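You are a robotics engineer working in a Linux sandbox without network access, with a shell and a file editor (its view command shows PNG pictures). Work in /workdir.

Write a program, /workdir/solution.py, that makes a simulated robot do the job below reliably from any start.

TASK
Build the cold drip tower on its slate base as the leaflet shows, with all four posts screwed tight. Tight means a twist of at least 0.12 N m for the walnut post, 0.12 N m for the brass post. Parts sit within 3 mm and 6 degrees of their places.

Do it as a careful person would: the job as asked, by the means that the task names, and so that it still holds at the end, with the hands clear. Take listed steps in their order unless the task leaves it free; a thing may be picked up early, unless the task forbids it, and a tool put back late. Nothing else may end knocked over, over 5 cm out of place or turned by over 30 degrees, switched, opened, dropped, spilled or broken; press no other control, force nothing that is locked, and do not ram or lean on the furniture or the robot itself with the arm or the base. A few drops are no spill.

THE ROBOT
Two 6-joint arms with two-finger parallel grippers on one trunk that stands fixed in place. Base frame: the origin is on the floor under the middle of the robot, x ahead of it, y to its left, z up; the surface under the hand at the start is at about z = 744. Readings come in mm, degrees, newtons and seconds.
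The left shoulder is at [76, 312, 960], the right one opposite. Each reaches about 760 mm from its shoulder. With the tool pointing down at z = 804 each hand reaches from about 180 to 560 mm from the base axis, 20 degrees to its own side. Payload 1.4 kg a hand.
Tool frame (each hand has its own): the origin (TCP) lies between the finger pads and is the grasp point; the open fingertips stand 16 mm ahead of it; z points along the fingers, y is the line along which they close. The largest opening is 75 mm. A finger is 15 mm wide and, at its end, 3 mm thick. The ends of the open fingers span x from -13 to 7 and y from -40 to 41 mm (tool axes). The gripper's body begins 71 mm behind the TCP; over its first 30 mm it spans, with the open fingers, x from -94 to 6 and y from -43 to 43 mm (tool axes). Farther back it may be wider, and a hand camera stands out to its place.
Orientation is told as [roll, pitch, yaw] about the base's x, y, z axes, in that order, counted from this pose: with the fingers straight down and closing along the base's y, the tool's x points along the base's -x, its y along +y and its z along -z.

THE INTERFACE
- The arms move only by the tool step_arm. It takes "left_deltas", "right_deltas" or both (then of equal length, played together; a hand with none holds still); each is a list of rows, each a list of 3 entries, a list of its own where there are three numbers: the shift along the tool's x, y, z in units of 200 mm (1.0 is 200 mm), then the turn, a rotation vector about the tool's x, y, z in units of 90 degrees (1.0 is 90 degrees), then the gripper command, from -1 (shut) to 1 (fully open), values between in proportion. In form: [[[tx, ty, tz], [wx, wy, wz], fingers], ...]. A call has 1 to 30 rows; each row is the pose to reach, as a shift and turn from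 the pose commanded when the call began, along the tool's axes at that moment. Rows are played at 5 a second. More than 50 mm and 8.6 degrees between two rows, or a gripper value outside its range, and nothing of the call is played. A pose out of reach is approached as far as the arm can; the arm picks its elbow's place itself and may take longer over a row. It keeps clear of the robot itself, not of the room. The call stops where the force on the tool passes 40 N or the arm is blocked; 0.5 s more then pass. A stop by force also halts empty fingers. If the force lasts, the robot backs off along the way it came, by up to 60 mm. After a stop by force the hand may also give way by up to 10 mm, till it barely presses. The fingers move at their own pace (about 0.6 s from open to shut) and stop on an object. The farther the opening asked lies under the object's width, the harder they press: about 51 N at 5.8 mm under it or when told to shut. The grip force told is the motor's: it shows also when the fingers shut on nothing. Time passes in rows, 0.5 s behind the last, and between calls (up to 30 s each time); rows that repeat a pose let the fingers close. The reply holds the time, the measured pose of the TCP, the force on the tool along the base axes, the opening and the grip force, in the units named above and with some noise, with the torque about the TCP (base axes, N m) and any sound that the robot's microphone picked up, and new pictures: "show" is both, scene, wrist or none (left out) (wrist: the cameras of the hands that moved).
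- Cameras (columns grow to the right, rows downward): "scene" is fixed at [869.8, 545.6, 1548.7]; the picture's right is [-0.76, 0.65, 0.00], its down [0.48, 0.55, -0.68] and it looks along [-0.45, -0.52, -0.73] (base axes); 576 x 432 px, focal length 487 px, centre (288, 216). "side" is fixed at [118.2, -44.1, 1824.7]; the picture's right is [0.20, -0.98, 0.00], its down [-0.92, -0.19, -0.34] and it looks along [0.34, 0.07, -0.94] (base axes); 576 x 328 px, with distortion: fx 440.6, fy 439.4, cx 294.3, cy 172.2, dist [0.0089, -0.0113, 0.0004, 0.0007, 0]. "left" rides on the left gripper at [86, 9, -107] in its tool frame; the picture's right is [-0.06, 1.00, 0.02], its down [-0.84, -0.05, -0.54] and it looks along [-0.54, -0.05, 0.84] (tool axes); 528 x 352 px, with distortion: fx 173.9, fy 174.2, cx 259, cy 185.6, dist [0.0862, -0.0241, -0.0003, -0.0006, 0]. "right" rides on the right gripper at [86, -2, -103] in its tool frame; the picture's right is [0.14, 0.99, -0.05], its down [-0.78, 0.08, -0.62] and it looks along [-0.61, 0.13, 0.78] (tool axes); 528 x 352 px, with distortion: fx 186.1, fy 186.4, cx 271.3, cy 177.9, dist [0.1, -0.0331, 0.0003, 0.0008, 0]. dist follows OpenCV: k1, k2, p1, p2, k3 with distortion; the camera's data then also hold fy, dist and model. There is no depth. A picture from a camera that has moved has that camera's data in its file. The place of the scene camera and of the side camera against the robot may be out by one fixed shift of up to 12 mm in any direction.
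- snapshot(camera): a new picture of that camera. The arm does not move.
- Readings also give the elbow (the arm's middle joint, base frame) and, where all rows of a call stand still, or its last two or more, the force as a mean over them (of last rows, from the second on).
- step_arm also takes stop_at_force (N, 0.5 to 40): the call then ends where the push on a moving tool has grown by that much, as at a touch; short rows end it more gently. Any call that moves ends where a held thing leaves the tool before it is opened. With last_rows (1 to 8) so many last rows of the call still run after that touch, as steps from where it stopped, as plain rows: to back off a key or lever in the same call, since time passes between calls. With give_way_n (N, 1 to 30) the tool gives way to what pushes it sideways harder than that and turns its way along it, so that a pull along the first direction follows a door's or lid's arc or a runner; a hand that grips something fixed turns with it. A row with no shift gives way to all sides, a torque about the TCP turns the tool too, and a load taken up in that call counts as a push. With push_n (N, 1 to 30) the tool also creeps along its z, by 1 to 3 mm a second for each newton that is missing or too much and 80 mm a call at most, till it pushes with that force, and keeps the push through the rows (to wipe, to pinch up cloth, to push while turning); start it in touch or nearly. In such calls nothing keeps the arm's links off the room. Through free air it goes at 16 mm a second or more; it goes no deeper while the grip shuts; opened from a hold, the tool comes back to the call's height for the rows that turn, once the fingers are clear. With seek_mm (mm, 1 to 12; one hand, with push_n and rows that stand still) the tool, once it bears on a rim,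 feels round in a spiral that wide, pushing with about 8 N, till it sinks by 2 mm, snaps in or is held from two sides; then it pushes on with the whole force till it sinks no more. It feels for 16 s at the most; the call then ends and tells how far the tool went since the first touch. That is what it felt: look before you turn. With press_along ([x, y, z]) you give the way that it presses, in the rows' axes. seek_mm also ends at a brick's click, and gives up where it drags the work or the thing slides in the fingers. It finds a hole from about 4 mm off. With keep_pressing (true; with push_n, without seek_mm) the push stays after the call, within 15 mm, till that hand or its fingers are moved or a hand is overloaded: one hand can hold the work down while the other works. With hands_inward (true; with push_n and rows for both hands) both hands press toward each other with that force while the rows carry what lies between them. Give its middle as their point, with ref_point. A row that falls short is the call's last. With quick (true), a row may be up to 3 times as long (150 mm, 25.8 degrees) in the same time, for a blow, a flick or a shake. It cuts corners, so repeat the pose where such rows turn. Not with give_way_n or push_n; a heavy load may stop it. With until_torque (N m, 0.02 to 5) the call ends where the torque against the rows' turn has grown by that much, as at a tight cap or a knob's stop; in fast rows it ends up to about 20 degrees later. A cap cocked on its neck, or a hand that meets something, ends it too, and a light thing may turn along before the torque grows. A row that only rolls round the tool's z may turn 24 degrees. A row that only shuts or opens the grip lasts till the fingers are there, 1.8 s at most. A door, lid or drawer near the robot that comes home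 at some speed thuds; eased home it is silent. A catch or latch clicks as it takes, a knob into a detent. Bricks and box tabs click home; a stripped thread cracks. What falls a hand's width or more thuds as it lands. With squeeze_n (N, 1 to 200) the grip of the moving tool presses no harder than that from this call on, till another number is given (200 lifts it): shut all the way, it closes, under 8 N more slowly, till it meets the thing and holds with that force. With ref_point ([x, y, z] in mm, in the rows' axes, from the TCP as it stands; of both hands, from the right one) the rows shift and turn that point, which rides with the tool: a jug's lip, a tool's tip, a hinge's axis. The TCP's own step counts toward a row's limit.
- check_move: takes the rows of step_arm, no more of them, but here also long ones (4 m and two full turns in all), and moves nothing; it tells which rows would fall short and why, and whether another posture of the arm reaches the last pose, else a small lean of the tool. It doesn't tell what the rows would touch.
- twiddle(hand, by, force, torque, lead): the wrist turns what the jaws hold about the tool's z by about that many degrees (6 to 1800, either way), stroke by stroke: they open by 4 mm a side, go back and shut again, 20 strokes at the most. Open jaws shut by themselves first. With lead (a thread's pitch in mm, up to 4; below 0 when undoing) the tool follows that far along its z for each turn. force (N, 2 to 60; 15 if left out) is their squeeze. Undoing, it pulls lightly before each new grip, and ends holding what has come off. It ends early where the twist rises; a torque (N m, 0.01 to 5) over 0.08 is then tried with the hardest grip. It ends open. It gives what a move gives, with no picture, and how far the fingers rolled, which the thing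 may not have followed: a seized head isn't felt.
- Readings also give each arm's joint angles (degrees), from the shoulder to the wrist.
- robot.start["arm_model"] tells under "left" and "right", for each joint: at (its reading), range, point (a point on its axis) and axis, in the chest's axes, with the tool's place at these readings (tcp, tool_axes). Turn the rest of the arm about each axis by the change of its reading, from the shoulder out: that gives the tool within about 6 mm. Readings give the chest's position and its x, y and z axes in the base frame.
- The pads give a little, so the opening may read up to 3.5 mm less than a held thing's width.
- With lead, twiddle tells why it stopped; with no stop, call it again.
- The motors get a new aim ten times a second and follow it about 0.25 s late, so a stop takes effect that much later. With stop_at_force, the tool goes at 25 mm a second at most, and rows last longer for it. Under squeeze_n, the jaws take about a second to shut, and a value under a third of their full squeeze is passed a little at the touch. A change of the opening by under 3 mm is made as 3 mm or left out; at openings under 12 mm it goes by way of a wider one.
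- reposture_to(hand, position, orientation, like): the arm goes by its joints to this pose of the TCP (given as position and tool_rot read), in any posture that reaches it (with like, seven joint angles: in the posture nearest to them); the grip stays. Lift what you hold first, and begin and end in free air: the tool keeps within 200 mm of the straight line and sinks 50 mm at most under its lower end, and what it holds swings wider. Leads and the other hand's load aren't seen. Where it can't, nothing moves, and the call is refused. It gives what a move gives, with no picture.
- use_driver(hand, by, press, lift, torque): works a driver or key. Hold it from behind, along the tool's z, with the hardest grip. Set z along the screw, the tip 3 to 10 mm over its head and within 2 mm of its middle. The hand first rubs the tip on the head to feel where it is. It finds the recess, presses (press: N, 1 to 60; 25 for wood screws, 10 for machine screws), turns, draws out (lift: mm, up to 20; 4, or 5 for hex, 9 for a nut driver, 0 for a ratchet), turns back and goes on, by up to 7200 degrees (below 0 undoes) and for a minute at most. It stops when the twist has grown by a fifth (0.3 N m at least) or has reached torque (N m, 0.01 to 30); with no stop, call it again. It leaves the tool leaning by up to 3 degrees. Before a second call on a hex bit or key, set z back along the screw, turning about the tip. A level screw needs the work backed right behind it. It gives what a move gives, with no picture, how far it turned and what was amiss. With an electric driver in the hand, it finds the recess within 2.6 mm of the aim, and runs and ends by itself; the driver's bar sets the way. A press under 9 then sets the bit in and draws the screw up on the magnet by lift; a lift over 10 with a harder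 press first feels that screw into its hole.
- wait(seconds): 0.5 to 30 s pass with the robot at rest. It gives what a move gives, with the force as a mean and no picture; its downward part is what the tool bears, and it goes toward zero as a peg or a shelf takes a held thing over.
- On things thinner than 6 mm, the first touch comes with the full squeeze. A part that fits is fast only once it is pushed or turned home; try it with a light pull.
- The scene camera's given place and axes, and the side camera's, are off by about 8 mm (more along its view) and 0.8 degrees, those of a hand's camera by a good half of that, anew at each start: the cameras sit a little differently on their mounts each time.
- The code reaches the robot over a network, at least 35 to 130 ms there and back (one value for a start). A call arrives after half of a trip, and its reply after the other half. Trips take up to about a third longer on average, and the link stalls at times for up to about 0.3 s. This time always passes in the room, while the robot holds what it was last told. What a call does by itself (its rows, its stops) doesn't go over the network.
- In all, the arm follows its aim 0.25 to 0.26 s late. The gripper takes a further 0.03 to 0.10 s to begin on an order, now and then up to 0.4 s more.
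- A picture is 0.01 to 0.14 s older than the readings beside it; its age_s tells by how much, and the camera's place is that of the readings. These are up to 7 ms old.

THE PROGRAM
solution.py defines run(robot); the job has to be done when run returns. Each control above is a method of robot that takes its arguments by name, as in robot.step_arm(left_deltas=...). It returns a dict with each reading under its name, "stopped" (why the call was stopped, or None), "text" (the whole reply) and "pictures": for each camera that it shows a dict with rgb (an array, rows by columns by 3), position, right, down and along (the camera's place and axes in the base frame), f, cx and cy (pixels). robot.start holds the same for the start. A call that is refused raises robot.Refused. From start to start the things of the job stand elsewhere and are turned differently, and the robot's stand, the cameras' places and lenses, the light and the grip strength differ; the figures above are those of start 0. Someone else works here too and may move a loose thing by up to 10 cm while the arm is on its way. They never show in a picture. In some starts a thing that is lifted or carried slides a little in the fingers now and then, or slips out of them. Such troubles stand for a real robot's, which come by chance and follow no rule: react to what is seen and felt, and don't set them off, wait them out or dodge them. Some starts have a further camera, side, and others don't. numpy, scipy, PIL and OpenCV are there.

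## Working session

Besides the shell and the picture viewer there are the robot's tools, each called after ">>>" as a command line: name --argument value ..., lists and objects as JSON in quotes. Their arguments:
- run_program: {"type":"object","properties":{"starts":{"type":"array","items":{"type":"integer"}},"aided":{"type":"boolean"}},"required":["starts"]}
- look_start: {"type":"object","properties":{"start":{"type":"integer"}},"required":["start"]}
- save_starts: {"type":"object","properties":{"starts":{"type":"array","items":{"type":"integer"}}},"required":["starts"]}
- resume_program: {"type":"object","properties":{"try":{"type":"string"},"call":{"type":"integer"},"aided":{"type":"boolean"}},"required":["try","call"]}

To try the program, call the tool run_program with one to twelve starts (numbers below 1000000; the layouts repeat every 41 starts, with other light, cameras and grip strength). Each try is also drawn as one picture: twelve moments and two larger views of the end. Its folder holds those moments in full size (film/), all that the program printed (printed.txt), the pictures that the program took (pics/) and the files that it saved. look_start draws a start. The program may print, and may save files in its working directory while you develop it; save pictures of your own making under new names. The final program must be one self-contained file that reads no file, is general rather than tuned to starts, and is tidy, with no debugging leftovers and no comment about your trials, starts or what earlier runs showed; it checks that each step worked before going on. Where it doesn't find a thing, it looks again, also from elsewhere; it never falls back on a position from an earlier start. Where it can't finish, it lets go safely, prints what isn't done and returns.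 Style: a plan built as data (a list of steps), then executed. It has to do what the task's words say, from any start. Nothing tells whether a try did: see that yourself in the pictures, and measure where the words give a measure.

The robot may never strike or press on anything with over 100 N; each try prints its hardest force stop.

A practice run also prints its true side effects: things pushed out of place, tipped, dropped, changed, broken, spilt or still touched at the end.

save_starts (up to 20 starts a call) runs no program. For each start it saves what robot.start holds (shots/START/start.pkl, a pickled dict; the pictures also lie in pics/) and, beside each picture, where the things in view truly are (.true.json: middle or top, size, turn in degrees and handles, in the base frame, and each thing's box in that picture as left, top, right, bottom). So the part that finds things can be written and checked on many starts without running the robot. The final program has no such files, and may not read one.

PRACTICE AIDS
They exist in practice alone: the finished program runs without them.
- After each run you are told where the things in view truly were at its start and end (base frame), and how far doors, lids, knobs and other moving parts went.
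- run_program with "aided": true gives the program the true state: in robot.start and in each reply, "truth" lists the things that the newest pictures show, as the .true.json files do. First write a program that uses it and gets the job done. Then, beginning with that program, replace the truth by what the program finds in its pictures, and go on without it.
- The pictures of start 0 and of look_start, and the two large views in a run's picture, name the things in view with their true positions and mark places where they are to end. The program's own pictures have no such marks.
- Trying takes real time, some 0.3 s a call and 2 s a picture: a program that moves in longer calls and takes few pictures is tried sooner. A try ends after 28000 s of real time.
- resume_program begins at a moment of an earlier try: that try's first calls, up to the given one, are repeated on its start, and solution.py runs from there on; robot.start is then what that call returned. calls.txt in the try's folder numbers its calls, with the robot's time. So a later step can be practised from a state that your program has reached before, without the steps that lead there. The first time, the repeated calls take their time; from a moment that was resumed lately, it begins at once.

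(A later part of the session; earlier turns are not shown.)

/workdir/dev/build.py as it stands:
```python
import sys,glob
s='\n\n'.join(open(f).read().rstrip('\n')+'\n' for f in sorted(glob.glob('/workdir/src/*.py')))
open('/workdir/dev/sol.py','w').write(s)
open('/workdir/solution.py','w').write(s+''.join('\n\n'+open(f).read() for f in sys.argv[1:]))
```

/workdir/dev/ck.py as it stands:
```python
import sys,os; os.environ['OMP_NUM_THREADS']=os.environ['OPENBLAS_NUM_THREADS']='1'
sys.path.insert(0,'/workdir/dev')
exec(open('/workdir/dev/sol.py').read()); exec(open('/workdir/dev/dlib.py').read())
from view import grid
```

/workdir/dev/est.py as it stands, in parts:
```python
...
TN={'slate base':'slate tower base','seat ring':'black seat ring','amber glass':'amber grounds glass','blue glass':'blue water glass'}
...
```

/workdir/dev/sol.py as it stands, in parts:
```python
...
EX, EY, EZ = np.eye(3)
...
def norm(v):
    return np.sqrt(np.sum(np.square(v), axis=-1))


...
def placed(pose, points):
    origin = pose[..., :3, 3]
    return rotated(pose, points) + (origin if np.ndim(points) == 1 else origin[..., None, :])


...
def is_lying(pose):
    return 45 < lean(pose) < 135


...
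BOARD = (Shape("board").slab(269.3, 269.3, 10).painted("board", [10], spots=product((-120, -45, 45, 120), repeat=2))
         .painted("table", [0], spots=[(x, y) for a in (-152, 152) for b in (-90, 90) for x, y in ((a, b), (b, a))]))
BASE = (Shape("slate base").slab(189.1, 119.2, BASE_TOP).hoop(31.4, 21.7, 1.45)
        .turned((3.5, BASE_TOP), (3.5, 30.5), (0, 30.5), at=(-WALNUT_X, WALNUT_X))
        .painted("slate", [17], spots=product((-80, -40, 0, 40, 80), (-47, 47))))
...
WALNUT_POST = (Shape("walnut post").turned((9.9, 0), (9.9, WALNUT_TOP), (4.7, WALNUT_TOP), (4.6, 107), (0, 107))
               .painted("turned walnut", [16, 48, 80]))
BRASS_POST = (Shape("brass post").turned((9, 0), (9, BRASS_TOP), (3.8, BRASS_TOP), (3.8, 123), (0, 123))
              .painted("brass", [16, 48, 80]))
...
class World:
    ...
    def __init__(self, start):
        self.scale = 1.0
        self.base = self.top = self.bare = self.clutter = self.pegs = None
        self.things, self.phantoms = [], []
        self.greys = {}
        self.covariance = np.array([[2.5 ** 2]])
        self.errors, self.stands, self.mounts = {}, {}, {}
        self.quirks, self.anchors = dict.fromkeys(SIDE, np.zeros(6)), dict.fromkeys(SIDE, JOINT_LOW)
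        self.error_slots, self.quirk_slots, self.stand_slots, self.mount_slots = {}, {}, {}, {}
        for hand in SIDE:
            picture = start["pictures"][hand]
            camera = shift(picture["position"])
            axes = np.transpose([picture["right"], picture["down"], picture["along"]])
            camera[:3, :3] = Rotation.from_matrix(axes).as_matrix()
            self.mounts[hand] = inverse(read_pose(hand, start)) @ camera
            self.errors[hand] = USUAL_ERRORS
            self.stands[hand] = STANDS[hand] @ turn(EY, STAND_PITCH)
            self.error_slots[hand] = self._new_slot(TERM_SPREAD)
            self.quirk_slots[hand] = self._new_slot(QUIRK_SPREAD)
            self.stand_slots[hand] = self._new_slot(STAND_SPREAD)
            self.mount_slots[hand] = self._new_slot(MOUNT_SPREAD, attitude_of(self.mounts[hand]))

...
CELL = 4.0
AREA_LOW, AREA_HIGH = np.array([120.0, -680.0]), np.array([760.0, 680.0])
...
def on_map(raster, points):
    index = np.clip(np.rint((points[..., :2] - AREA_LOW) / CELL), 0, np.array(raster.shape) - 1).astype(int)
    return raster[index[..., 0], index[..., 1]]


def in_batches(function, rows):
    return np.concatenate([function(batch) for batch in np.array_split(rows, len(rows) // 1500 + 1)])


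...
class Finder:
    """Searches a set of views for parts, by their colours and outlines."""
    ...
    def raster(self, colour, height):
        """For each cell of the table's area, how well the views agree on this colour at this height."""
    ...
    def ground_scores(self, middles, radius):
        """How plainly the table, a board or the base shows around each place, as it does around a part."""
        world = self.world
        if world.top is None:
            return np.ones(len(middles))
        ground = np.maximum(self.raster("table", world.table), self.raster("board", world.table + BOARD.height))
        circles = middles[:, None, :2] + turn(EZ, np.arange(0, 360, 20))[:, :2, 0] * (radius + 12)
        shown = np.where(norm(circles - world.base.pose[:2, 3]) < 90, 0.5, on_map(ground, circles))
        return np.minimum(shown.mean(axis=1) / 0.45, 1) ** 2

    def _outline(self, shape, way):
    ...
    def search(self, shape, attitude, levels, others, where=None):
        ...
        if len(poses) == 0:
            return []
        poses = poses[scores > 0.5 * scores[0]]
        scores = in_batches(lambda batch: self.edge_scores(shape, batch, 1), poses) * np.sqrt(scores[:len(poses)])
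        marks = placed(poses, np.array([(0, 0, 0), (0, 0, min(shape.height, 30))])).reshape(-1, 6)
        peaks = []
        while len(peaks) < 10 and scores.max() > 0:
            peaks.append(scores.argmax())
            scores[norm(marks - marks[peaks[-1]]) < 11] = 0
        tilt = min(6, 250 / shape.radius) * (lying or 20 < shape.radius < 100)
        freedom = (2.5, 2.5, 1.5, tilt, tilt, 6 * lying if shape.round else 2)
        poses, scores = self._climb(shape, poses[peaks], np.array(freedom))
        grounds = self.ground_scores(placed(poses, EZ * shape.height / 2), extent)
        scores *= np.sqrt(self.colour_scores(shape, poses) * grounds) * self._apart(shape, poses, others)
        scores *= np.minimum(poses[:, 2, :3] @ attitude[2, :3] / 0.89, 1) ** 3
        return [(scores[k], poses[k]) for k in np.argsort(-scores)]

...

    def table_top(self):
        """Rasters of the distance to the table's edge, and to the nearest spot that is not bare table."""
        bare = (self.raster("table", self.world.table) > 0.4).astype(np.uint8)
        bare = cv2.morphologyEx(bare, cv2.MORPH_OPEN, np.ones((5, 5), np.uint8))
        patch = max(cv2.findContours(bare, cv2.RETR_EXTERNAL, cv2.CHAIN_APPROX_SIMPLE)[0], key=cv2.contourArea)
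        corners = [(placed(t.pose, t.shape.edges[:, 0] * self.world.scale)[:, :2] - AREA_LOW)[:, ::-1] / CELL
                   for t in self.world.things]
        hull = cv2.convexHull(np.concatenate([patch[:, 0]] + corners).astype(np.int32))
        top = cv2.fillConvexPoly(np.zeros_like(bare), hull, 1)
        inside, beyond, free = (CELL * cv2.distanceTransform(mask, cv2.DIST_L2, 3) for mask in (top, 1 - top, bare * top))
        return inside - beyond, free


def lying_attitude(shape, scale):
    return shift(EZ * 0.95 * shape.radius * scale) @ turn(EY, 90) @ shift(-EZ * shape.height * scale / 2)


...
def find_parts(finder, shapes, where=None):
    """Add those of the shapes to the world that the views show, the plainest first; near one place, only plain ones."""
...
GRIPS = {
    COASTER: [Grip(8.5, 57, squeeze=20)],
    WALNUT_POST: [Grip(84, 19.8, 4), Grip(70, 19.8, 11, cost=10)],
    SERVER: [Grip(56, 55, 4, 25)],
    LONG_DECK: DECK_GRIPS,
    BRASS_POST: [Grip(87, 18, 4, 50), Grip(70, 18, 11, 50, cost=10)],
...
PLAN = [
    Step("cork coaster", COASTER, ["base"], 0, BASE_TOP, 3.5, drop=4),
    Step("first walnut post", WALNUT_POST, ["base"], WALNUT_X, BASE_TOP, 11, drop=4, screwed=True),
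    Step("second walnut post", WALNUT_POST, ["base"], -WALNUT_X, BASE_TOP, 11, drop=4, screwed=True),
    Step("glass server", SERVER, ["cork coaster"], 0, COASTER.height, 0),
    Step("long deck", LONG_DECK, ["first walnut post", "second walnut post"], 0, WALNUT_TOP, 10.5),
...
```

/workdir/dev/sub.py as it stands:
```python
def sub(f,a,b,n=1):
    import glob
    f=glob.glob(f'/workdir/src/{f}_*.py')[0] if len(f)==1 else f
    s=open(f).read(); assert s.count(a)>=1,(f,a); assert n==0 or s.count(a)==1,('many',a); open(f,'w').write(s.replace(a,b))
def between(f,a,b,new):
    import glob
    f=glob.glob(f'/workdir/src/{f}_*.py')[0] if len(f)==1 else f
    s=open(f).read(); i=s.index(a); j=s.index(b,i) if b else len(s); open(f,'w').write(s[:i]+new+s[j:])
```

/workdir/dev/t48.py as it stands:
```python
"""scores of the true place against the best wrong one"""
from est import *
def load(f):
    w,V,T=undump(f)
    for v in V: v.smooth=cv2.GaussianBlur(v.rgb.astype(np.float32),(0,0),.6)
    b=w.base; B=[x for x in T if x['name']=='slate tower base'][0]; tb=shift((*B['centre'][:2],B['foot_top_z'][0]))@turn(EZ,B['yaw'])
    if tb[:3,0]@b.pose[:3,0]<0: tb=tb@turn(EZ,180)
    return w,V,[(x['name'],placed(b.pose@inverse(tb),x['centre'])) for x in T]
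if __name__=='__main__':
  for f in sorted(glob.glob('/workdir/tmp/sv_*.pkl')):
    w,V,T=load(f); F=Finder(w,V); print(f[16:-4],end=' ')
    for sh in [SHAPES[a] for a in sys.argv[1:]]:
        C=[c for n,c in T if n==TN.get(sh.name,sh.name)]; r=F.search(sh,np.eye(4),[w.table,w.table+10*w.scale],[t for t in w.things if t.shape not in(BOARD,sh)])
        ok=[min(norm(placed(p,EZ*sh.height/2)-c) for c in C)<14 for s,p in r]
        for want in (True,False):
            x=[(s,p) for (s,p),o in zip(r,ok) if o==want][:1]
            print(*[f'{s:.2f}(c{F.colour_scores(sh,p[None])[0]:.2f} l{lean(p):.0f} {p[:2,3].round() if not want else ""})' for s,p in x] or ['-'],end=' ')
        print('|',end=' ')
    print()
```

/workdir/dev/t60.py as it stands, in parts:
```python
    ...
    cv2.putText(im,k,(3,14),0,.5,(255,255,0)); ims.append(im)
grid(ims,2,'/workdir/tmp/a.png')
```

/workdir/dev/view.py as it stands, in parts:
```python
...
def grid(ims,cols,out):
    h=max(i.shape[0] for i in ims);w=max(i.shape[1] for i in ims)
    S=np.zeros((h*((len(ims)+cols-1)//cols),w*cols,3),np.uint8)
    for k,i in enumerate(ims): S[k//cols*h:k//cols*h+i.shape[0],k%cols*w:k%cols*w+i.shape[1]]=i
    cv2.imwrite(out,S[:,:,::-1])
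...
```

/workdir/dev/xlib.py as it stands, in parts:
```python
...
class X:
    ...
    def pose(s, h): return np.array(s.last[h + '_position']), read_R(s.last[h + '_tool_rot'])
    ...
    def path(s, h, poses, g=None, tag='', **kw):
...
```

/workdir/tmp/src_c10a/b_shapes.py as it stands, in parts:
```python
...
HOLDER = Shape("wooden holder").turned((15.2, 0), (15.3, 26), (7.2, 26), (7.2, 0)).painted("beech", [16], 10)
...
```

```bash
cd /workdir; grep -n "world.top\|world.bare\|\.clutter\|\.pegs" src/*.py; sed -n 1,60p dev/est.py | head -90; cat dev/sub.py; ls tmp/sv_*
```

```text
src/c_vision.py:243:        self.base = self.top = self.bare = self.clutter = self.pegs = None
src/d_finding.py:114:        if world.top is None:
src/d_finding.py:193:        if self.world.top is not None:
src/d_finding.py:194:            spots = spots[on_map(self.world.top, spots) > -CELL]
src/d_finding.py:195:        if self.world.clutter is not None:
src/d_finding.py:196:            spots = spots[self.world.clutter.query(at_height(spots, self.world.table + 30))[0] > 36]
src/d_finding.py:408:    world.top, world.bare = finder.table_top()
src/d_finding.py:410:    world.pegs = np.array([t.pose[:2, 3] for t in world.things if t.shape in (WALNUT_POST, BRASS_POST, FINIAL)])
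src/d_finding.py:411:    world.clutter = find_clutter(world, points)
src/f_planning.py:103:        gaps = world.clutter.query(centres, distance_upper_bound=100)[0] - 12
src/f_planning.py:219:                free = (on_map(world.bare, balls) > 12).all(axis=1)
src/f_planning.py:220:            for peg in world.pegs:
"""replay a run's estimator events with the present code"""
from ck import *
import json,copy as _c
cv2.setNumThreads(1)
TN={'slate base':'slate tower base','seat ring':'black seat ring','amber glass':'amber grounds glass','blue glass':'blue water glass'}
class Rep:
    def __init__(s,run,fresh=False):
        s.dir=sorted(glob.glob(f'/workdir/runs/{run}*'))[0]; s.ev=pickle.load(open(s.dir+'/events.pkl','rb')); s.fresh=fresh
        s.P=sorted([f for f in glob.glob(s.dir+'/pics/*.png') if not os.path.basename(f).startswith('000_')],key=lambda f:int(os.path.basename(f).split('_')[0]))
        s.start=pickle.load(open(s.dir+'/start.pkl','rb')); s.w=World(s.start); s.last={}; s.T={}
    def posture(s,h,raw):
        old=s.last.get(h)
        if old is not None and old.n==raw[0]: return old
        p=Posture(raw[1],raw[2],error_terms(raw[1],raw[3]),np.zeros(6)); p.n=raw[0]; p.command=raw[3]
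        s.last[h]=p; return p
    def view(s,raw):
        f=s.P[raw[1]]; v=View(raw[0],dict(json.load(open(f[:-3]+'json')),rgb=cv2.imread(f)[:,:,::-1].copy()),{h:s.posture(h,r) for h,r in raw[2].items()}); s.w.aim(v); return v
    def sync(s,old):
        w=s.w; B=w.base.pose@inverse([p for i,n,p,*_ in old if n=='slate base'][0])
        for i,n,p,holder,parent,seat in old:
            if i not in s.T:
                c=[t for t in w.things if t.shape.name==n and t not in s.T.values() and norm((t.pose-B@p)[:3,3])<15]
                s.T[i]=c[0] if c else w.add(SHAPES[n],B@p,(1,1,1,1,1,1))
            s.T[i].seat=seat or None
        w.things=[s.T[i] for i,*_ in old]
    def play(s,upto=1e9):
        for name,n,a in s.ev:
            w=s.w
            if n>upto: return
            if name=='survey':
                f=s.dir+'/survey.pkl'
                if s.fresh or not os.path.exists(f):
                    s.V=[s.view(r) for r in a[0]]; survey(w,s.V,[p.shape for p in PLAN]); dump(w,f)
                else: s.w=w=undump(f)
                w.covariance*=4
                if w.base.pose[0,0]<0: w.base.pose=w.base.pose@turn(EZ,180)
            elif name=='track':
                s.sync(a[5]); V=[s.view(r) for r in a[0]]; wanted=[s.T[i] for i in a[2]]
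                s.before=[t.pose for t in wanted]; s.args=(w,V,[s.T[i] for i in a[1]],wanted,a[3])
                if n==upto: return
                r=track(*s.args); yield n,V,wanted,r,{s.T[i]:v for i,v in a[4].items()},a[6]
            elif name=='reset' and a[0] in s.T: w.reset(s.T[a[0]],*a[1:5],parent=s.T.get(a[5]))
            elif name=='loosen' and a[0] in s.T: w.loosen(s.T[a[0]].slot,*a[1:])
            elif name=='tell_ends': tell_ends(w,[s.view(r) for r in a[0]],s.T[a[1]])
            elif name=='find_base_again': find_base_again(Finder(w,[s.view(r) for r in a[0]]))
    def err(s,t,V,truth):
        w=s.w; g=lambda t:placed(w.pose_of(t,V[0].postures),EZ*t.shape.height*w.scale/2)
        b=[x['centre'] for x in truth or [] if x['name']==TN['slate base']]
        if not b: return None
        e=[g(t)-g(w.base)-np.subtract(x['centre'],b[0]) for x in truth if x['name']==TN.get(t.shape.name,t.shape.name)]
        e=min(e,key=norm,default=None); return e if e is not None and norm(e)<25 else None
def per_view(V,wanted):
    return ' '.join(nm(t)[:9]+'='+'/'.join(''.join(f'{x.support:.2f}'[1:] for x in LAST['S'].get(t,[]) if x.view is v) or '-' for v in V) for t in wanted)
exec(os.environ.get('X',''))
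if __name__=='__main__':
    R=Rep(sys.argv[1],'fresh' in sys.argv); lo,hi=int(sys.argv[2]),int(sys.argv[3]); os.makedirs('/workdir/runs/off',exist_ok=True)
    for n,V,wanted,r,old,truth in R.play(hi+.5):
        if n>=lo:
            e=R.err(wanted[0],V,truth); overlay(LAST['S'],f'/workdir/runs/off/o{n:04d}')
            print(n,''.join(v.hand[0] for v in V),per_view(V,wanted+[R.w.base]*(R.w.base not in wanted)),'' if e is None else e.round(1),*[v.posture.slack.round(1) for v in V if 'slack' in sys.argv])
def sub(f,a,b,n=1):
    import glob
    f=glob.glob(f'/workdir/src/{f}_*.py')[0] if len(f)==1 else f
    s=open(f).read(); assert s.count(a)>=1,(f,a); assert n==0 or s.count(a)==1,('many',a); open(f,'w').write(s.replace(a,b))
def between(f,a,b,new):
    import glob
    f=glob.glob(f'/workdir/src/{f}_*.py')[0] if len(f)==1 else f
    s=open(f).read(); i=s.index(a); j=s.index(b,i) if b else len(s); open(f,'w').write(s[:i]+new+s[j:])
tmp/sv_020_start101.pkl
tmp/sv_020_start103.pkl
tmp/sv_020_start108.pkl
tmp/sv_020_start69.pkl
tmp/sv_020_start85.pkl
tmp/sv_020_start98.pkl
tmp/sv_021_start100.pkl
tmp/sv_021_start113.pkl
tmp/sv_021_start115.pkl
tmp/sv_021_start116.pkl
tmp/sv_021_start117.pkl
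tmp/sv_021_start125.pkl
tmp/sv_021_start164.pkl
tmp/sv_021_start90.pkl
tmp/sv_021_start97.pkl
tmp/sv_021_start99.pkl
tmp/sv_023_start124.pkl
tmp/sv_023_start127.pkl
tmp/sv_023_start128.pkl
tmp/sv_023_start129.pkl
tmp/sv_023_start131.pkl
tmp/sv_023_start134.pkl
tmp/sv_023_start139.pkl
tmp/sv_023_start147.pkl
tmp/sv_023_start154.pkl
tmp/sv_023_start205.pkl
```

```bash
cd /workdir; cat > /tmp/e1.py <<'E'
import sys; sys.path.insert(0,'/workdir/dev')
from sub import *
between('d','    def table_top(self):','\n\ndef lying_attitude','''    def map_table(self):
        """Note for each spot how far it lies within the table's top, within bare table, and from wide foreign things."""
        world = self.world
        bare = opened(self.raster("table", world.table) > 0.4, 24)
        _, patches, figures, _ = cv2.connectedComponentsWithStats(bare)
        sizes = figures[:, cv2.CC_STAT_AREA]
        known = bare * (sizes[patches] > 0.15 * sizes[1:].max())
        for thing in world.things:
            corners = (placed(thing.pose, thing.shape.edges[:, 0] * world.scale)[:, :2] - AREA_LOW) / CELL
            cv2.fillConvexPoly(known, cv2.convexHull(np.rint(corners[:, ::-1]).astype(np.int32)), 1)
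        top = cv2.fillConvexPoly(np.zeros_like(bare), cv2.convexHull(cv2.findNonZero(known)), 1)
        foreign = opened((known == 0) & (self.raster("table", world.table) < 0.2), 76)
        world.top, world.bare, world.foreign = (depth_within(mask) for mask in (top, bare * top, foreign * top))
''')
sub('d','''def in_batches(''','''def opened(mask, width):
    """The mask without its parts that are narrower than this."""
    disc = cv2.getStructuringElement(cv2.MORPH_ELLIPSE, (round(width / CELL) | 1,) * 2)
    return cv2.morphologyEx(mask.astype(np.uint8), cv2.MORPH_OPEN, disc)


def depth_within(mask):
    return CELL * (cv2.distanceTransform(mask, cv2.DIST_L2, 3) - cv2.distanceTransform(1 - mask, cv2.DIST_L2, 3))


def in_batches(''')
sub('d','    world.top, world.bare = finder.table_top()\n','    finder.map_table()\n')
sub('c','self.base = self.top = self.bare = self.clutter','self.base = self.top = self.bare = self.foreign = self.clutter')
E
python3 /tmp/e1.py; python3 dev/build.py; cat > dev/t61.py <<'E'
from t48 import *
ims=[]
for f in sorted(glob.glob('/workdir/tmp/sv_*.pkl')):
    k=f.split('start')[1][:-4]
    if sys.argv[1:] and k not in sys.argv[1:]: continue
    w,V,T=load(f); F=Finder(w,V); al=w.things; w.things=[t for t in al if t.shape in (BASE,BOARD)]; F.map_table(); w.things=al
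    names={TN.get(s.name,s.name) for s in GRIPS}
    print(k,'min top',min(on_map(w.top,c) for n,c in T if n in names).round(),'max foreign',[(n,on_map(w.foreign,c).round()) for n,c in T if n in names and on_map(w.foreign,c)>-30],
      'phantoms',[(nm(t),on_map(w.foreign,t.pose[:3,3]).round(),on_map(w.top,t.pose[:3,3]).round()) for t in w.things if t.shape in GRIPS and t.shape not in (WALNUT_POST,BRASS_POST) and min([norm(placed(t.pose,EZ*t.shape.height/2)-c) for n,c in T if n==TN.get(t.shape.name,t.shape.name)],default=0)>14])
    im=np.uint8(255*np.dstack([w.foreign>0,F.raster('board',w.table+10),F.raster('table',w.table)]).astype(float)); im[w.top<0]//=3
    px=lambda p:tuple(np.rint((p[:2]-AREA_LOW)[::-1]/4).astype(int).tolist())
    for n,c in T: cv2.circle(im,px(c),1,(255,255,255),-1)
    cv2.putText(im,k,(3,14),0,.5,(255,255,0)); ims.append(im)
grid(ims,4,'/workdir/tmp/a.png')
E
cd dev; time python3 t61.py
```

```text
101 min top 57.0 max foreign [] phantoms []
103 min top 55.0 max foreign [] phantoms []
108 min top 73.0 max foreign [] phantoms []
69 min top 42.0 max foreign [] phantoms []
85 min top 42.0 max foreign [] phantoms []
98 min top 53.0 max foreign [] phantoms [('drip_spreader', np.float32(-424.0), np.float32(38.0))]
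100 min top 53.0 max foreign [] phantoms []
113 min top 51.0 max foreign [] phantoms [('brass_finial', np.float32(8.0), np.float32(225.0)), ('brass_finial', np.float32(8.0), np.float32(225.0))]
115 min top 53.0 max foreign [] phantoms []
116 min top 53.0 max foreign [] phantoms []
117 min top 50.0 max foreign [] phantoms []
125 min top 65.0 max foreign [] phantoms [('brass_finial', np.float32(-13.0), np.float32(4.0))]
164 min top 73.0 max foreign [] phantoms []
90 min top 34.0 max foreign [] phantoms [('brass_finial', np.float32(-36.0), np.float32(38.0))]
97 min top 73.0 max foreign [] phantoms []
99 min top 53.0 max foreign [] phantoms []
124 min top 61.0 max foreign [('long deck', np.float32(-19.0))] phantoms []
127 min top 61.0 max foreign [] phantoms [('seat_ring', np.float32(-119.0), np.float32(267.0)), ('brass_finial', np.float32(-149.0), np.float32(309.0))]
128 min top 53.0 max foreign [] phantoms [('brass_finial', np.float32(-167.0), np.float32(267.0))]
129 min top 46.0 max foreign [] phantoms []
131 min top 34.0 max foreign [] phantoms [('drip_spreader', np.float32(-11.0), np.float32(51.0)), ('brass_finial', np.float32(-110.0), np.float32(149.0))]
134 min top 70.0 max foreign [] phantoms [('brass_finial', np.float32(15.0), np.float32(233.0))]
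139 min top 53.0 max foreign [] phantoms [('brass_finial', np.float32(-107.0), np.float32(138.0))]
147 min top 80.0 max foreign [] phantoms []
154 min top 50.0 max foreign [] phantoms [('brass_finial', np.float32(5.0), np.float32(223.0)), ('brass_finial', np.float32(9.0), np.float32(206.0))]
205 min top 69.0 max foreign [] phantoms [('glass_server', np.float32(-81.0), np.float32(285.0))]
real	0m20.774s
user	0m19.641s
sys	0m0.621s
```

View /workdir/tmp/a.png

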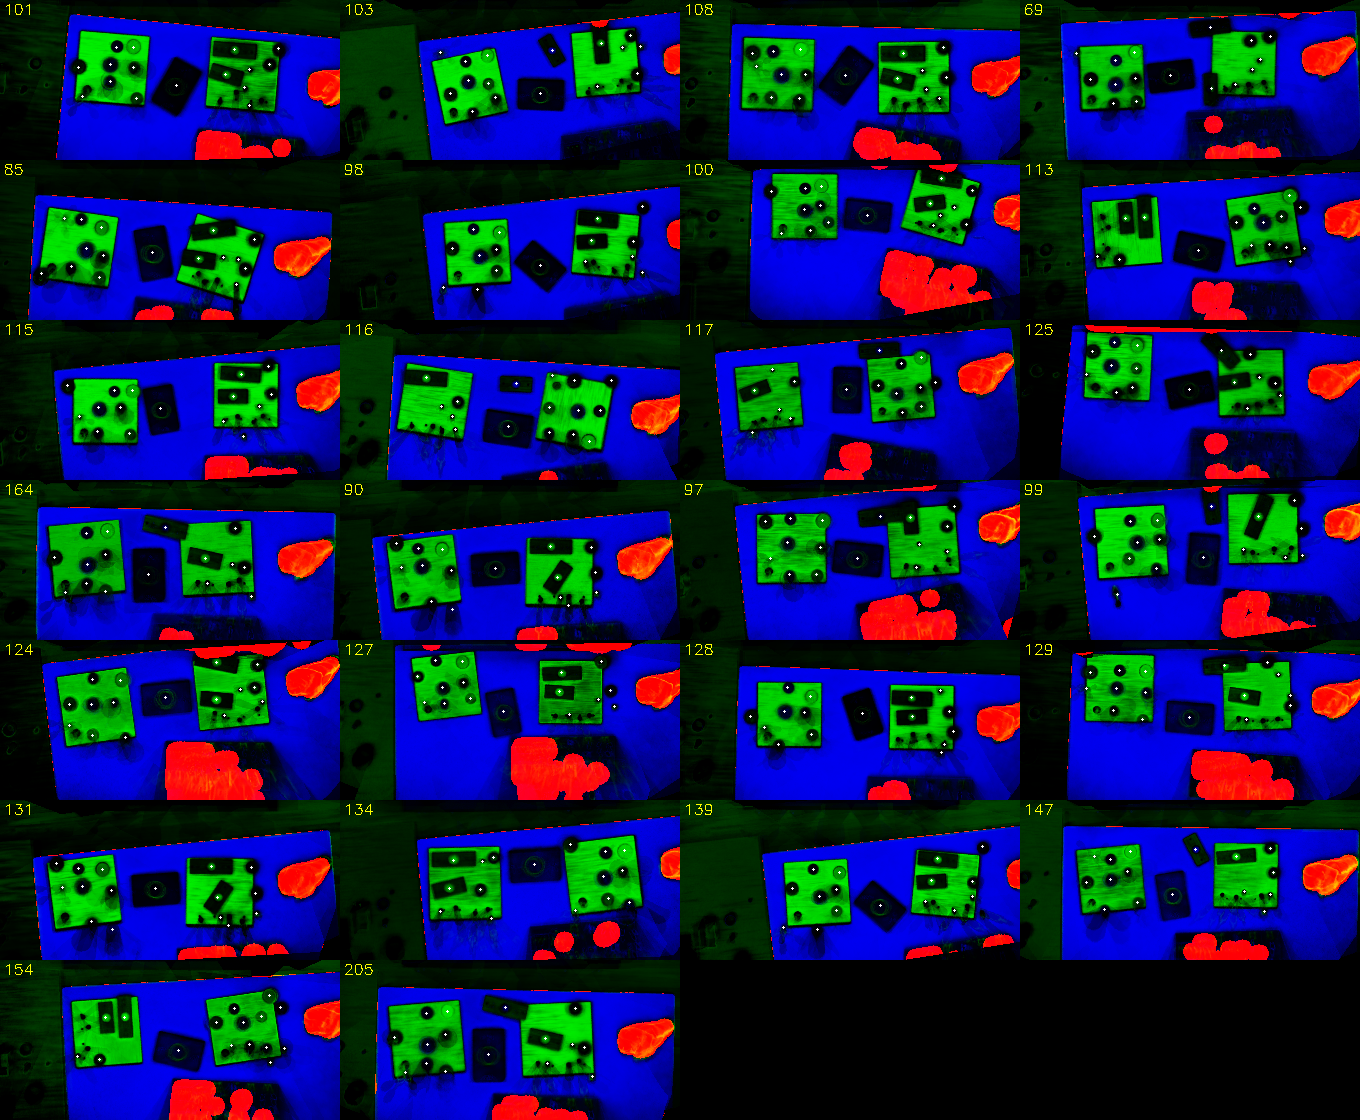

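```bash
cd /workdir; python3 - <<'E'
import sys; sys.path.insert(0,'/workdir/dev')
from sub import *
sub('d','''        foreign = opened((known == 0) & (self.raster("table", world.table) < 0.2), 76)
''','''        foreign = opened(known == 0, 84)
''')
E
python3 dev/build.py; cd dev; sed -i 's/\.round()/.round().tolist()/g' t61.py; time python3 t61.py | grep -v "foreign \[\] phantoms \[\]"
```

```text
69 min top 42.0 max foreign [('long deck', 20.0)] phantoms []
85 min top 42.0 max foreign [('walnut cover', -15.0)] phantoms []
98 min top 53.0 max foreign [] phantoms [('drip_spreader', 8.0, 38.0)]
113 min top 51.0 max foreign [] phantoms [('brass_finial', 9.0, 225.0), ('brass_finial', 9.0, 225.0)]
117 min top 50.0 max foreign [('long deck', 31.0)] phantoms []
125 min top 65.0 max foreign [('long deck', -11.0)] phantoms [('brass_finial', -11.0, 4.0)]
90 min top 34.0 max foreign [('brass finial', -8.0), ('walnut cover', -11.0)] phantoms [('brass_finial', -11.0, 38.0)]
97 min top 73.0 max foreign [('black seat ring', -22.0)] phantoms []
99 min top 53.0 max foreign [('short deck', 34.0)] phantoms []
124 min top 61.0 max foreign [('long deck', -19.0)] phantoms []
127 min top 61.0 max foreign [('white filter', -23.0), ('walnut cover', -4.0)] phantoms [('seat_ring', -112.0, 267.0), ('brass_finial', -42.0, 309.0)]
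128 min top 53.0 max foreign [] phantoms [('brass_finial', -141.0, 267.0)]
129 min top 46.0 max foreign [('long deck', -9.0), ('black seat ring', -4.0)] phantoms []
131 min top 34.0 max foreign [('brass finial', -13.0), ('walnut cover', -11.0)] phantoms [('drip_spreader', -9.0, 51.0), ('brass_finial', -42.0, 149.0)]
134 min top 70.0 max foreign [('drip nozzle', -26.0)] phantoms [('brass_finial', 21.0, 233.0)]
139 min top 53.0 max foreign [] phantoms [('brass_finial', -91.0, 138.0)]
154 min top 50.0 max foreign [] phantoms [('brass_finial', 9.0, 223.0), ('brass_finial', 15.0, 206.0)]
205 min top 69.0 max foreign [] phantoms [('glass_server', -5.0, 285.0)]
real	0m22.422s
user	0m20.821s
sys	0m0.718s
```

View /workdir/tmp/a.png

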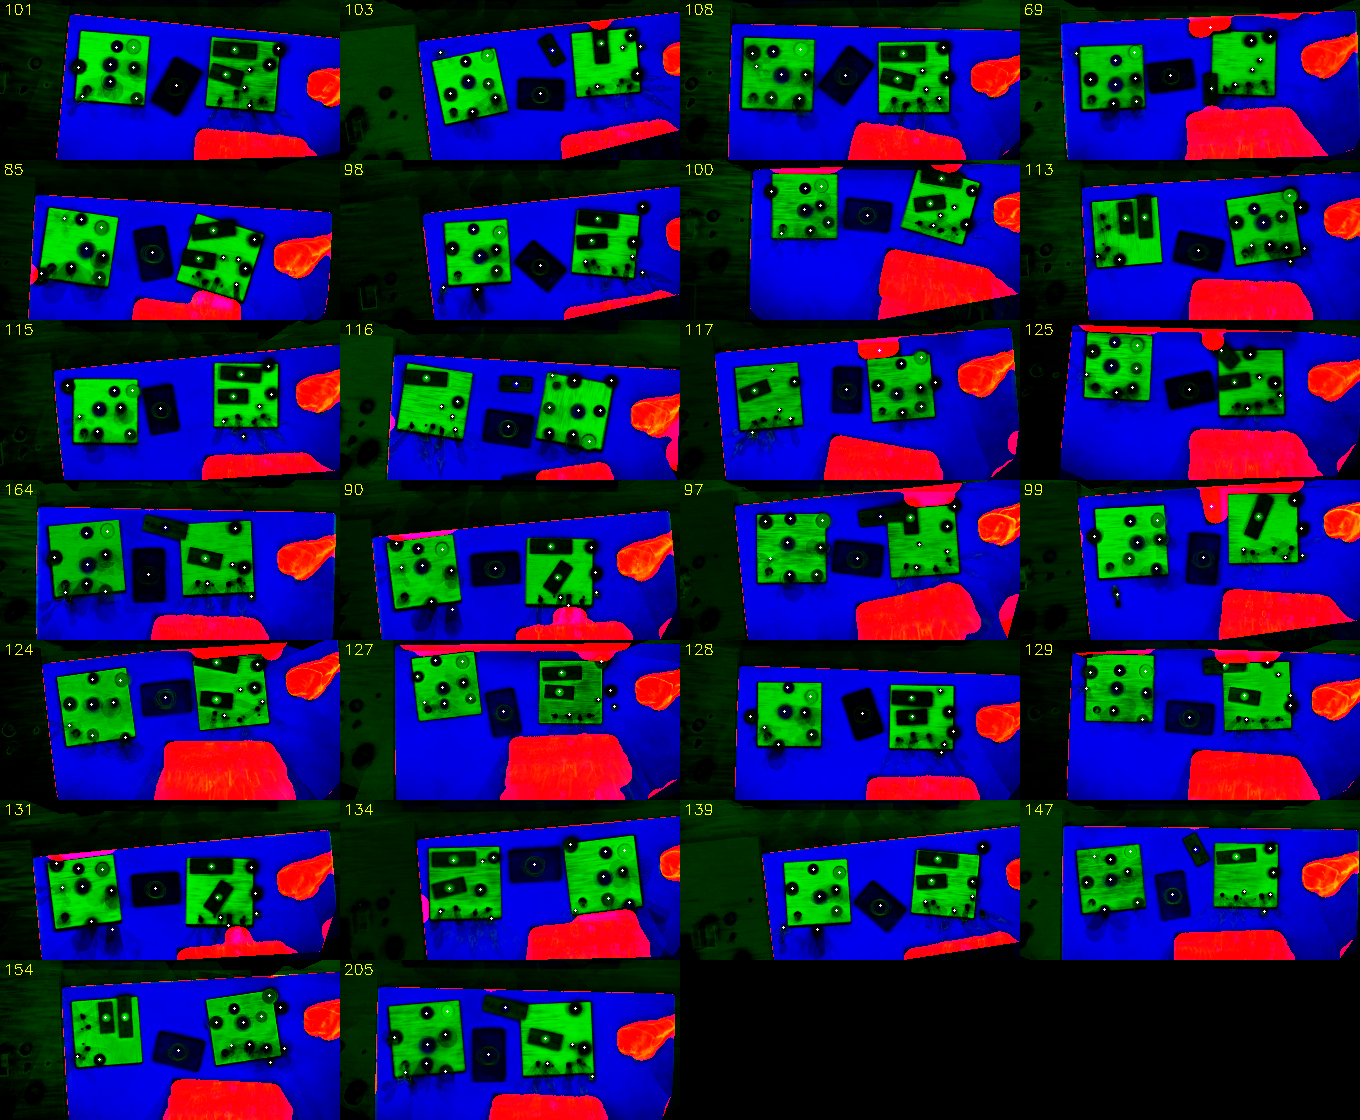

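```bash
cd /workdir; grep -n "COLOURS" -A16 src/b_shapes.py | head -40; grep -n "clear\b\|dished\|slender" src/b_shapes.py | head -20; python3 - <<'E'
import sys; sys.path.insert(0,'/workdir/dev')
from sub import *
between('d','    def map_table(self):','\n\ndef lying_attitude','''    def map_table(self):
        """Note how far each spot lies within the table's top and within bare table, and where wide foreign things are."""
        world = self.world
        bare = opened(self.raster("table", world.table) > 0.4, 20)
        _, patches, figures, _ = cv2.connectedComponentsWithStats(bare)
        sizes, covered = figures[:, cv2.CC_STAT_AREA], np.zeros_like(bare)
        bare *= sizes[patches] > 0.1 * sizes[1:].max()
        for thing in world.things:
            corners = (placed(thing.pose, thing.shape.edges[:, 0] * world.scale)[:, :2] - AREA_LOW) / CELL
            cv2.fillConvexPoly(covered, cv2.convexHull(np.rint(corners[:, ::-1]).astype(np.int32)), 1)
        top = cv2.fillConvexPoly(np.zeros_like(bare), cv2.convexHull(cv2.findNonZero(bare | covered)), 1)
        world.top, world.bare = depth_within(top), depth_within(bare)
        world.foreign = (depth_within(opened(top > (bare | covered), 84)) > -14) & (covered == 0)
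''')
sub('d','''        return np.minimum(shown.mean(axis=1) / 0.45, 1) ** 2
''','''        return np.minimum(shown.mean(axis=1) / 0.4, 1) ** 2 * np.where(on_map(world.foreign, middles), 0.35, 1)
''')
sub('d','''            scores[norm(marks - marks[peaks[-1]]) < 11] = 0
''','''            scores[norm(marks - marks[peaks[-1]]) < 11] = 0
            scores[norm(marks - marks[peaks[-1]]) < 40] *= 0.9
''')
E
cat > dev/t62.py <<'E'
"""re-find parts on cached surveys"""
from t48 import *
from multiprocessing import Pool
def job(f):
    w,V,T=load(f); F=Finder(w,V); w.things=[t for t in w.things if t.shape in (BASE,BOARD)]; w.clutter=None; F.map_table()
    find_parts(F,[p.shape for p in PLAN]+[HOLDER])
    bad=[f'{nm(t)}{t.pose[:3,3].round()-(0,0,round(w.table))}{"L"*is_lying(t.pose)}' for t in w.things if t.shape in GRIPS and t.shape not in (WALNUT_POST,BRASS_POST) and min([norm(placed(t.pose,EZ*t.shape.height/2)-c) for n,c in T if n==TN.get(t.shape.name,t.shape.name)],default=0)>14]
    miss=[f'{n}{c.round()[:2]}' for n,c in T if n in {TN.get(s.name,s.name) for s in GRIPS} and 'post' not in n and min([norm(placed(t.pose,EZ*t.shape.height/2)-c) for t in w.things if n==TN.get(t.shape.name,t.shape.name)],default=99)>14]
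    print(f[16:-4],len(w.things),'PH',*bad,'MISS',*miss,flush=True)
Pool(2).map(job,[f for f in sorted(glob.glob('/workdir/tmp/sv_*.pkl')) if not sys.argv[1:] or f.split('start')[1][:-4] in sys.argv[1:]],1)
E
python3 dev/build.py; cd dev; time python3 t62.py
```

```text
208:COLOURS = {
209-    "table": [(0.16, 0.03, 0.04), (0, 0, 0)],
210-    "board": [(0.2, 0.06, 0.09), (0.1, 0.24, 0.39)],
211-    "slate": [(0.17, 0.04, 0.05), (-0.55, 0, -0.02)],
212-    "black": [(0.28, 0.06, 0.07), (-0.85, 0.04, 0.02)],
213-    "walnut": [(0.24, 0.09, 0.11), (-0.4, 0.35, 0.2)],
214-    "turned walnut": [(0.3, 0.09, 0.17), (-1.05, 0.48, 0.48), (-0.6, 0.38, 0.28)],
215-    "cork": [(0.17, 0.06, 0.1), (0.06, 0.31, 0.44)],
216-    "glass": [(0.22, 0.1, 0.18), (0, 0.08, 0.15)],
217-    "amber": [(0.3, 0.17, 0.28), (-0.6, 0.55, 0.53)],
218-    "blue": [(0.25, 0.07, 0.14), (-0.48, -0.16, -0.17)],
219-    "white": [(0.14, 0.04, 0.05), (0.6, 0.05, 0.06), (0.33, 0.02, 0.06)],
220-    "steel": [(0.25, 0.05, 0.07), (0.5, 0.03, 0.03), (0.2, 0.02, 0.03)],
221-    "red": [(0.28, 0.2, 0.14), (-0.15, 0.85, 0)],
222-    "brass": [(0.35, 0.12, 0.28), (0.1, 0.22, 0.9), (-0.35, 0.3, 1.05), (-0.85, 0.43, 1.55), (-1.3, 0.55, 2)],
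223-    "beech": [(0.35, 0.12, 0.2), (-0.3, 0.45, 0.55)],
224-}
74:        self.round, self.clear = True, False
115:    def dished(self, *profile):
129:        self.clear, self.inside = True, np.transpose([floor, rim])
156:    def slender(self):
195:        if self.clear:
252:            .dished((27.8, 14.8), (24.7, 14.8), (24, 6.5), (2.5, 2.8), (2.5, 0)).painted("steel", [8], 14))
020_start103 22 PH MISS
020_start101 22 PH MISS
020_start108 22 PH MISS
020_start98 22 PH MISS
020_start85 22 PH MISS
021_start100 22 PH MISS
021_start115 22 PH MISS
021_start116 22 PH MISS
021_start117 22 PH MISS
021_start125 22 PH MISS
021_start164 22 PH MISS
021_start97 22 PH MISS
023_start124 22 PH MISS
023_start127 22 PH MISS
023_start129 22 PH MISS
023_start134 22 PH MISS
023_start147 22 PH MISS
023_start154 22 PH MISS
023_start205 22 PH MISSmultiprocessing.pool.RemoteTraceback: 
"""
Traceback (most recent call last):
  File "/workdir/dev/t62.py", line 7, in job
    bad=[f'{nm(t)}{t.pose[:3,3].round()-(0,0,round(w.table))}{"L"*is_lying(t.pose)}' for t in w.things if t.shape in GRIPS and t.shape not in (WALNUT_POST,BRASS_POST) and min([norm(placed(t.pose,EZ*t.shape.height/2)-c) for n,c in T if n==TN.get(t.shape.name,t.shape.name)],default=0)>14]
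                                                              ~~~^~~~~~~~~~~~~~~~~
TypeError: can't multiply sequence by non-int of type 'numpy.bool'
"""

The above exception was the direct cause of the following exception:

Traceback (most recent call last):
  File "/workdir/dev/t62.py", line 10, in <module>
    Pool(2).map(job,[f for f in sorted(glob.glob('/workdir/tmp/sv_*.pkl')) if not sys.argv[1:] or f.split('start')[1][:-4] in sys.argv[1:]],1)
    ~~~~~~~~~~~^^^^^^^^^^^^^^^^^^^^^^^^^^^^^^^^^^^^^^^^^^^^^^^^^^^^^^^^^^^^^^^^^^^^^^^^^^^^^^^^^^^^^^^^^^^^^^^^^^^^^^^^^^^^^^^^^^^^^^^^^^^^^^^
TypeError: can't multiply sequence by non-int of type 'numpy.bool'

real	8m57.651s
user	17m7.061s
sys	0m3.785s
```

```bash
cd /workdir/dev; sed -i 's/"L"\*is_lying(t.pose)/"L"*int(is_lying(t.pose))/' t62.py; time python3 t62.py 69 113 90 99 128 131 139; sed -n 66,135p ../src/b_shapes.py; sed -n 226,275p ../src/b_shapes.py
```

```text
020_start69 22 PH long_deck[ 480. -409.    0.] MISS long deck[227.  78.]
021_start113 22 PH brass_finial[ 284. -329.    6.]L brass_finial[ 289. -387.    2.]L MISS brass finial[472. 455.] brass finial[526. 400.]
021_start90 22 PH brass_finial[ 371. -426.    9.]L MISS brass finial[620. 233.]
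021_start99 22 PH short_deck[255.  90.   0.] MISS short deck[225.  85.]
023_start128 22 PH brass_finial[547. 166.   7.]L MISS brass finial[567. 363.]
023_start131 22 PH brass_finial[604. 286.  16.]L MISS brass finial[620. 234.]
023_start139 22 PH brass_finial[570. 526.   0.] MISS
    def __init__(self, name):
        self.name = name
        self.edges = np.zeros((0, 4, 3))
        self.tubes = np.zeros(0)
        self.flanks = np.zeros((0, 5))
        self.solids = np.zeros((0, FACETS + 2, 4))
        self.sleeves = np.zeros((0, 5))
        self.box = self.mouth = self.inside = None
        self.round, self.clear = True, False
        self.paint = []

    def _add_edges(self, edges, tube=0.0):
        self.edges = np.r_[self.edges, edges]
        self.tubes = np.r_[self.tubes, np.full(len(edges), tube)]
        self.height = np.max(self.edges[:, 0, 2] + self.tubes)
        self.radius = norm(self.edges[:, 0, :2]).max()

    def _add_flank(self, x, low, high):
        facing = unit(np.array([high[1] - low[1], low[0] - high[0]], float))
        spots = np.linspace(low, high, max(3, int((high[1] - low[1]) / EDGE_STEP) + 1))[1:-1]
        self.flanks = np.r_[self.flanks, [(x, *spot, *facing) for spot in spots]]

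    def turned(self, *profile, at=(0,)):
        """Add a turned piece; its (radius, height) profile runs up the outside, then inward."""
        bore = profile[-1][0] or -np.inf
        for x in at:
            for before, corner, after in zip(((0, profile[0][1]),) + profile, profile, profile[1:]):
                self._add_edges(round_edge(x, corner, before, after))
            for (r0, z0), (r1, z1) in zip(profile, profile[1:]):
                if z1 > z0:
                    self._add_flank(x, (r0, z0), (r1, z1))
                    self.solids = np.r_[self.solids, [prism(x, (r0, z0), (r1, z1))]]
                    self.sleeves = np.r_[self.sleeves, [(x, min(bore, r0 - 2), max(r0, r1), z0, z1)]]
        return self

    def slab(self, length, width, height, holes=()):
        self.round, self.box = False, np.array([length, width, height]) / 2
        corners = np.array([(1, 1, 0), (-1, 1, 0), (-1, -1, 0), (1, -1, 0)]) * (length / 2, width / 2, 0)
        up = EZ * height
        for k in range(4):
            a, b, c = corners[k], corners[k - 1], corners[k - 2]
            self._add_edges(straight_edge(a, b, c - b, up))
            self._add_edges(straight_edge(a + up, b + up, c - b, -up))
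            self._add_edges(straight_edge(b, b + up, a - b, c - b))
        for x, radius in holes:
            self._add_edges(round_edge(x, (radius, height), (radius + 9, height), (radius, 0)))
        self.solids = np.r_[self.solids, [block(corners[2], corners[0] + up)]]
        return self

    def dished(self, *profile):
        """Add the edges of a hollow, which show even between narrow faces; the profile runs inward over its rim."""
        self.mouth = profile[1][0] + 0.1
        for before, corner, after in zip(profile, profile[1:], profile[2:]):
            self._add_edges(round_edge(0, corner, before, after) * [[1], [1], [3], [3]])
        return self

    def bored(self, radius):
        """Add the edge of a hole in the foot."""
        self._add_edges(round_edge(0, (radius, 0), (radius + 9, 0), (radius, 9)))
        return self

    def glazed(self, floor, rim):
        """Make the part a glass, whose inner wall shows through from its floor to its rim."""
        self.clear, self.inside = True, np.transpose([floor, rim])
        self._add_edges(round_edge(0, floor, (0, floor[1]), (0, floor[1])))
        self._add_flank(0, floor, rim)
        return self

    def hoop(self, radius, height, tube):
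        for side in (-1, 1):
BOARD = (Shape("board").slab(269.3, 269.3, 10).painted("board", [10], spots=product((-120, -45, 45, 120), repeat=2))
         .painted("table", [0], spots=[(x, y) for a in (-152, 152) for b in (-90, 90) for x, y in ((a, b), (b, a))]))
BASE = (Shape("slate base").slab(189.1, 119.2, BASE_TOP).hoop(31.4, 21.7, 1.45)
        .turned((3.5, BASE_TOP), (3.5, 30.5), (0, 30.5), at=(-WALNUT_X, WALNUT_X))
        .painted("slate", [17], spots=product((-80, -40, 0, 40, 80), (-47, 47))))
LONG_DECK = (Shape("long deck").slab(169.2, 57.5, DECK_TOP, [(0, 19.2), (-WALNUT_X, 5.2), (WALNUT_X, 5.2)])
             .turned((3.5, DECK_TOP), (3.5, 22.7), (0, 22.7), at=(-BRASS_X, BRASS_X))
             .painted("walnut", [9], spots=product((-75, -38, 38, 75), (-18, 18))))
SHORT_DECK = (Shape("short deck").slab(127.4, 57.5, DECK_TOP, [(0, 19.2), (-BRASS_X, 4.1), (BRASS_X, 4.1)])
              .painted("walnut", [9], spots=product((-55, -28, 28, 55), (-18, 18))))
COASTER = Shape("cork coaster").turned((28.4, 0), (28.4, 9), (0, 9)).painted("cork", [7], 20)
WALNUT_POST = (Shape("walnut post").turned((9.9, 0), (9.9, WALNUT_TOP), (4.7, WALNUT_TOP), (4.6, 107), (0, 107))
               .painted("turned walnut", [16, 48, 80]))
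BRASS_POST = (Shape("brass post").turned((9, 0), (9, BRASS_TOP), (3.8, BRASS_TOP), (3.8, 123), (0, 123))
              .painted("brass", [16, 48, 80]))
SERVER = (Shape("glass server").turned((25.5, 0), (27.9, 69.8), (25.6, 69.8))
          .glazed((23.2, 4.2), (25.6, 69.8)).painted("glass", [24, 48]))
RING = (Shape("seat ring").turned((18.5, 0), (19, 7.8), (23.9, 7.8), (23.9, 16), (14.8, 16), (14.8, 0))
        .painted("black", [12], 19.5))
AMBER_GLASS = (Shape("amber glass").turned((13.6, 0), (14, 13.8), (27, 13.8), (27, 65.7), (24.5, 65.7))
               .glazed((24.5, GLASS_FLOOR), (24.5, 65.7)).painted("amber", [24, 48]))
BLUE_GLASS = (Shape("blue glass").turned((13.6, 0), (14, 13.8), (27, 13.8), (27, 79.7), (24.5, 79.7))
              .glazed((24.5, GLASS_FLOOR), (24.5, 79.7)).painted("blue", [24, 48]))
FILTER = (Shape("white filter").turned((22.3, 0), (22.6, 5.9), (2.5, 5.9), (2.5, 30.3), (6.9, 30.3), (6.7, 41), (0, 41))
          .painted("white", [4], 15))
SPREADER = (Shape("drip spreader").turned((23.1, 0), (23.5, 5.2), (27.7, 5.2), (27.8, 14.8), (24.7, 14.8))
            .dished((27.8, 14.8), (24.7, 14.8), (24, 6.5), (2.5, 2.8), (2.5, 0)).painted("steel", [8], 14))
NOZZLE = (Shape("drip nozzle").turned((5.8, 0), (6.6, 26.2), (11.6, 26.2), (11.6, 29), (2.3, 29), (2.3, 66),
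                                      (7.4, 66), (7.3, 77.5), (0, 77.5))
          .painted("red", [72]).painted("brass", [16, 24]))
COVER = (Shape("walnut cover").turned((23.4, 0), (24, 5.7), (27.4, 5.7), (27.5, 12.9), (7.8, 12.9), (7.1, 25.8), (0, 25.8))
         .painted("walnut", [10], 19).painted("brass", [20]))
FINIAL = Shape("brass finial").turned((9.1, 0), (9.3, 16.8)).domed(9.2, 16.8).bored(4).painted("brass", [8, 16])
HOLDER = Shape("wooden holder").turned((15.2, 0), (15.3, 26), (7.2, 26), (7.2, 0)).painted("beech", [16], 10)

# The three ridges of the finger on +y, from its root to its tip.
FINGER_INNER = np.array([(5, 3, -52), (5, 0.5, -11.8), (5, 0, 16)])
FINGER_OUTER = np.array([(5.1, 24.2, -52), (5, 7.6, -11.8), (5, 2.7, 16)])
FINGER_BACK = np.array([(-54.5, 2.6, -38), (-18.7, 0.2, 1.2), (-5.2, 0.1, 16)])


def finger_edges(opening):
    """Edge samples of both fingers in the tool's frame."""
    edges = [straight_edge((4, -1, 16.5), (4, 3, 16.5), -9 * EZ, -9 * EZ)]
    for k in range(2):
        edges.append(straight_edge(*FINGER_OUTER[k:k + 2], -9 * EY, -9 * EY))
        edges.append(straight_edge(*FINGER_BACK[k:k + 2], 9 * EY, 9 * EY))
    edges = np.concatenate(edges)
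    edges[:, 0, 1] += opening / 2
    return np.r_[edges, edges * (1, -1, 1)]
real	2m44.710s
user	5m1.942s
sys	0m1.568s
```

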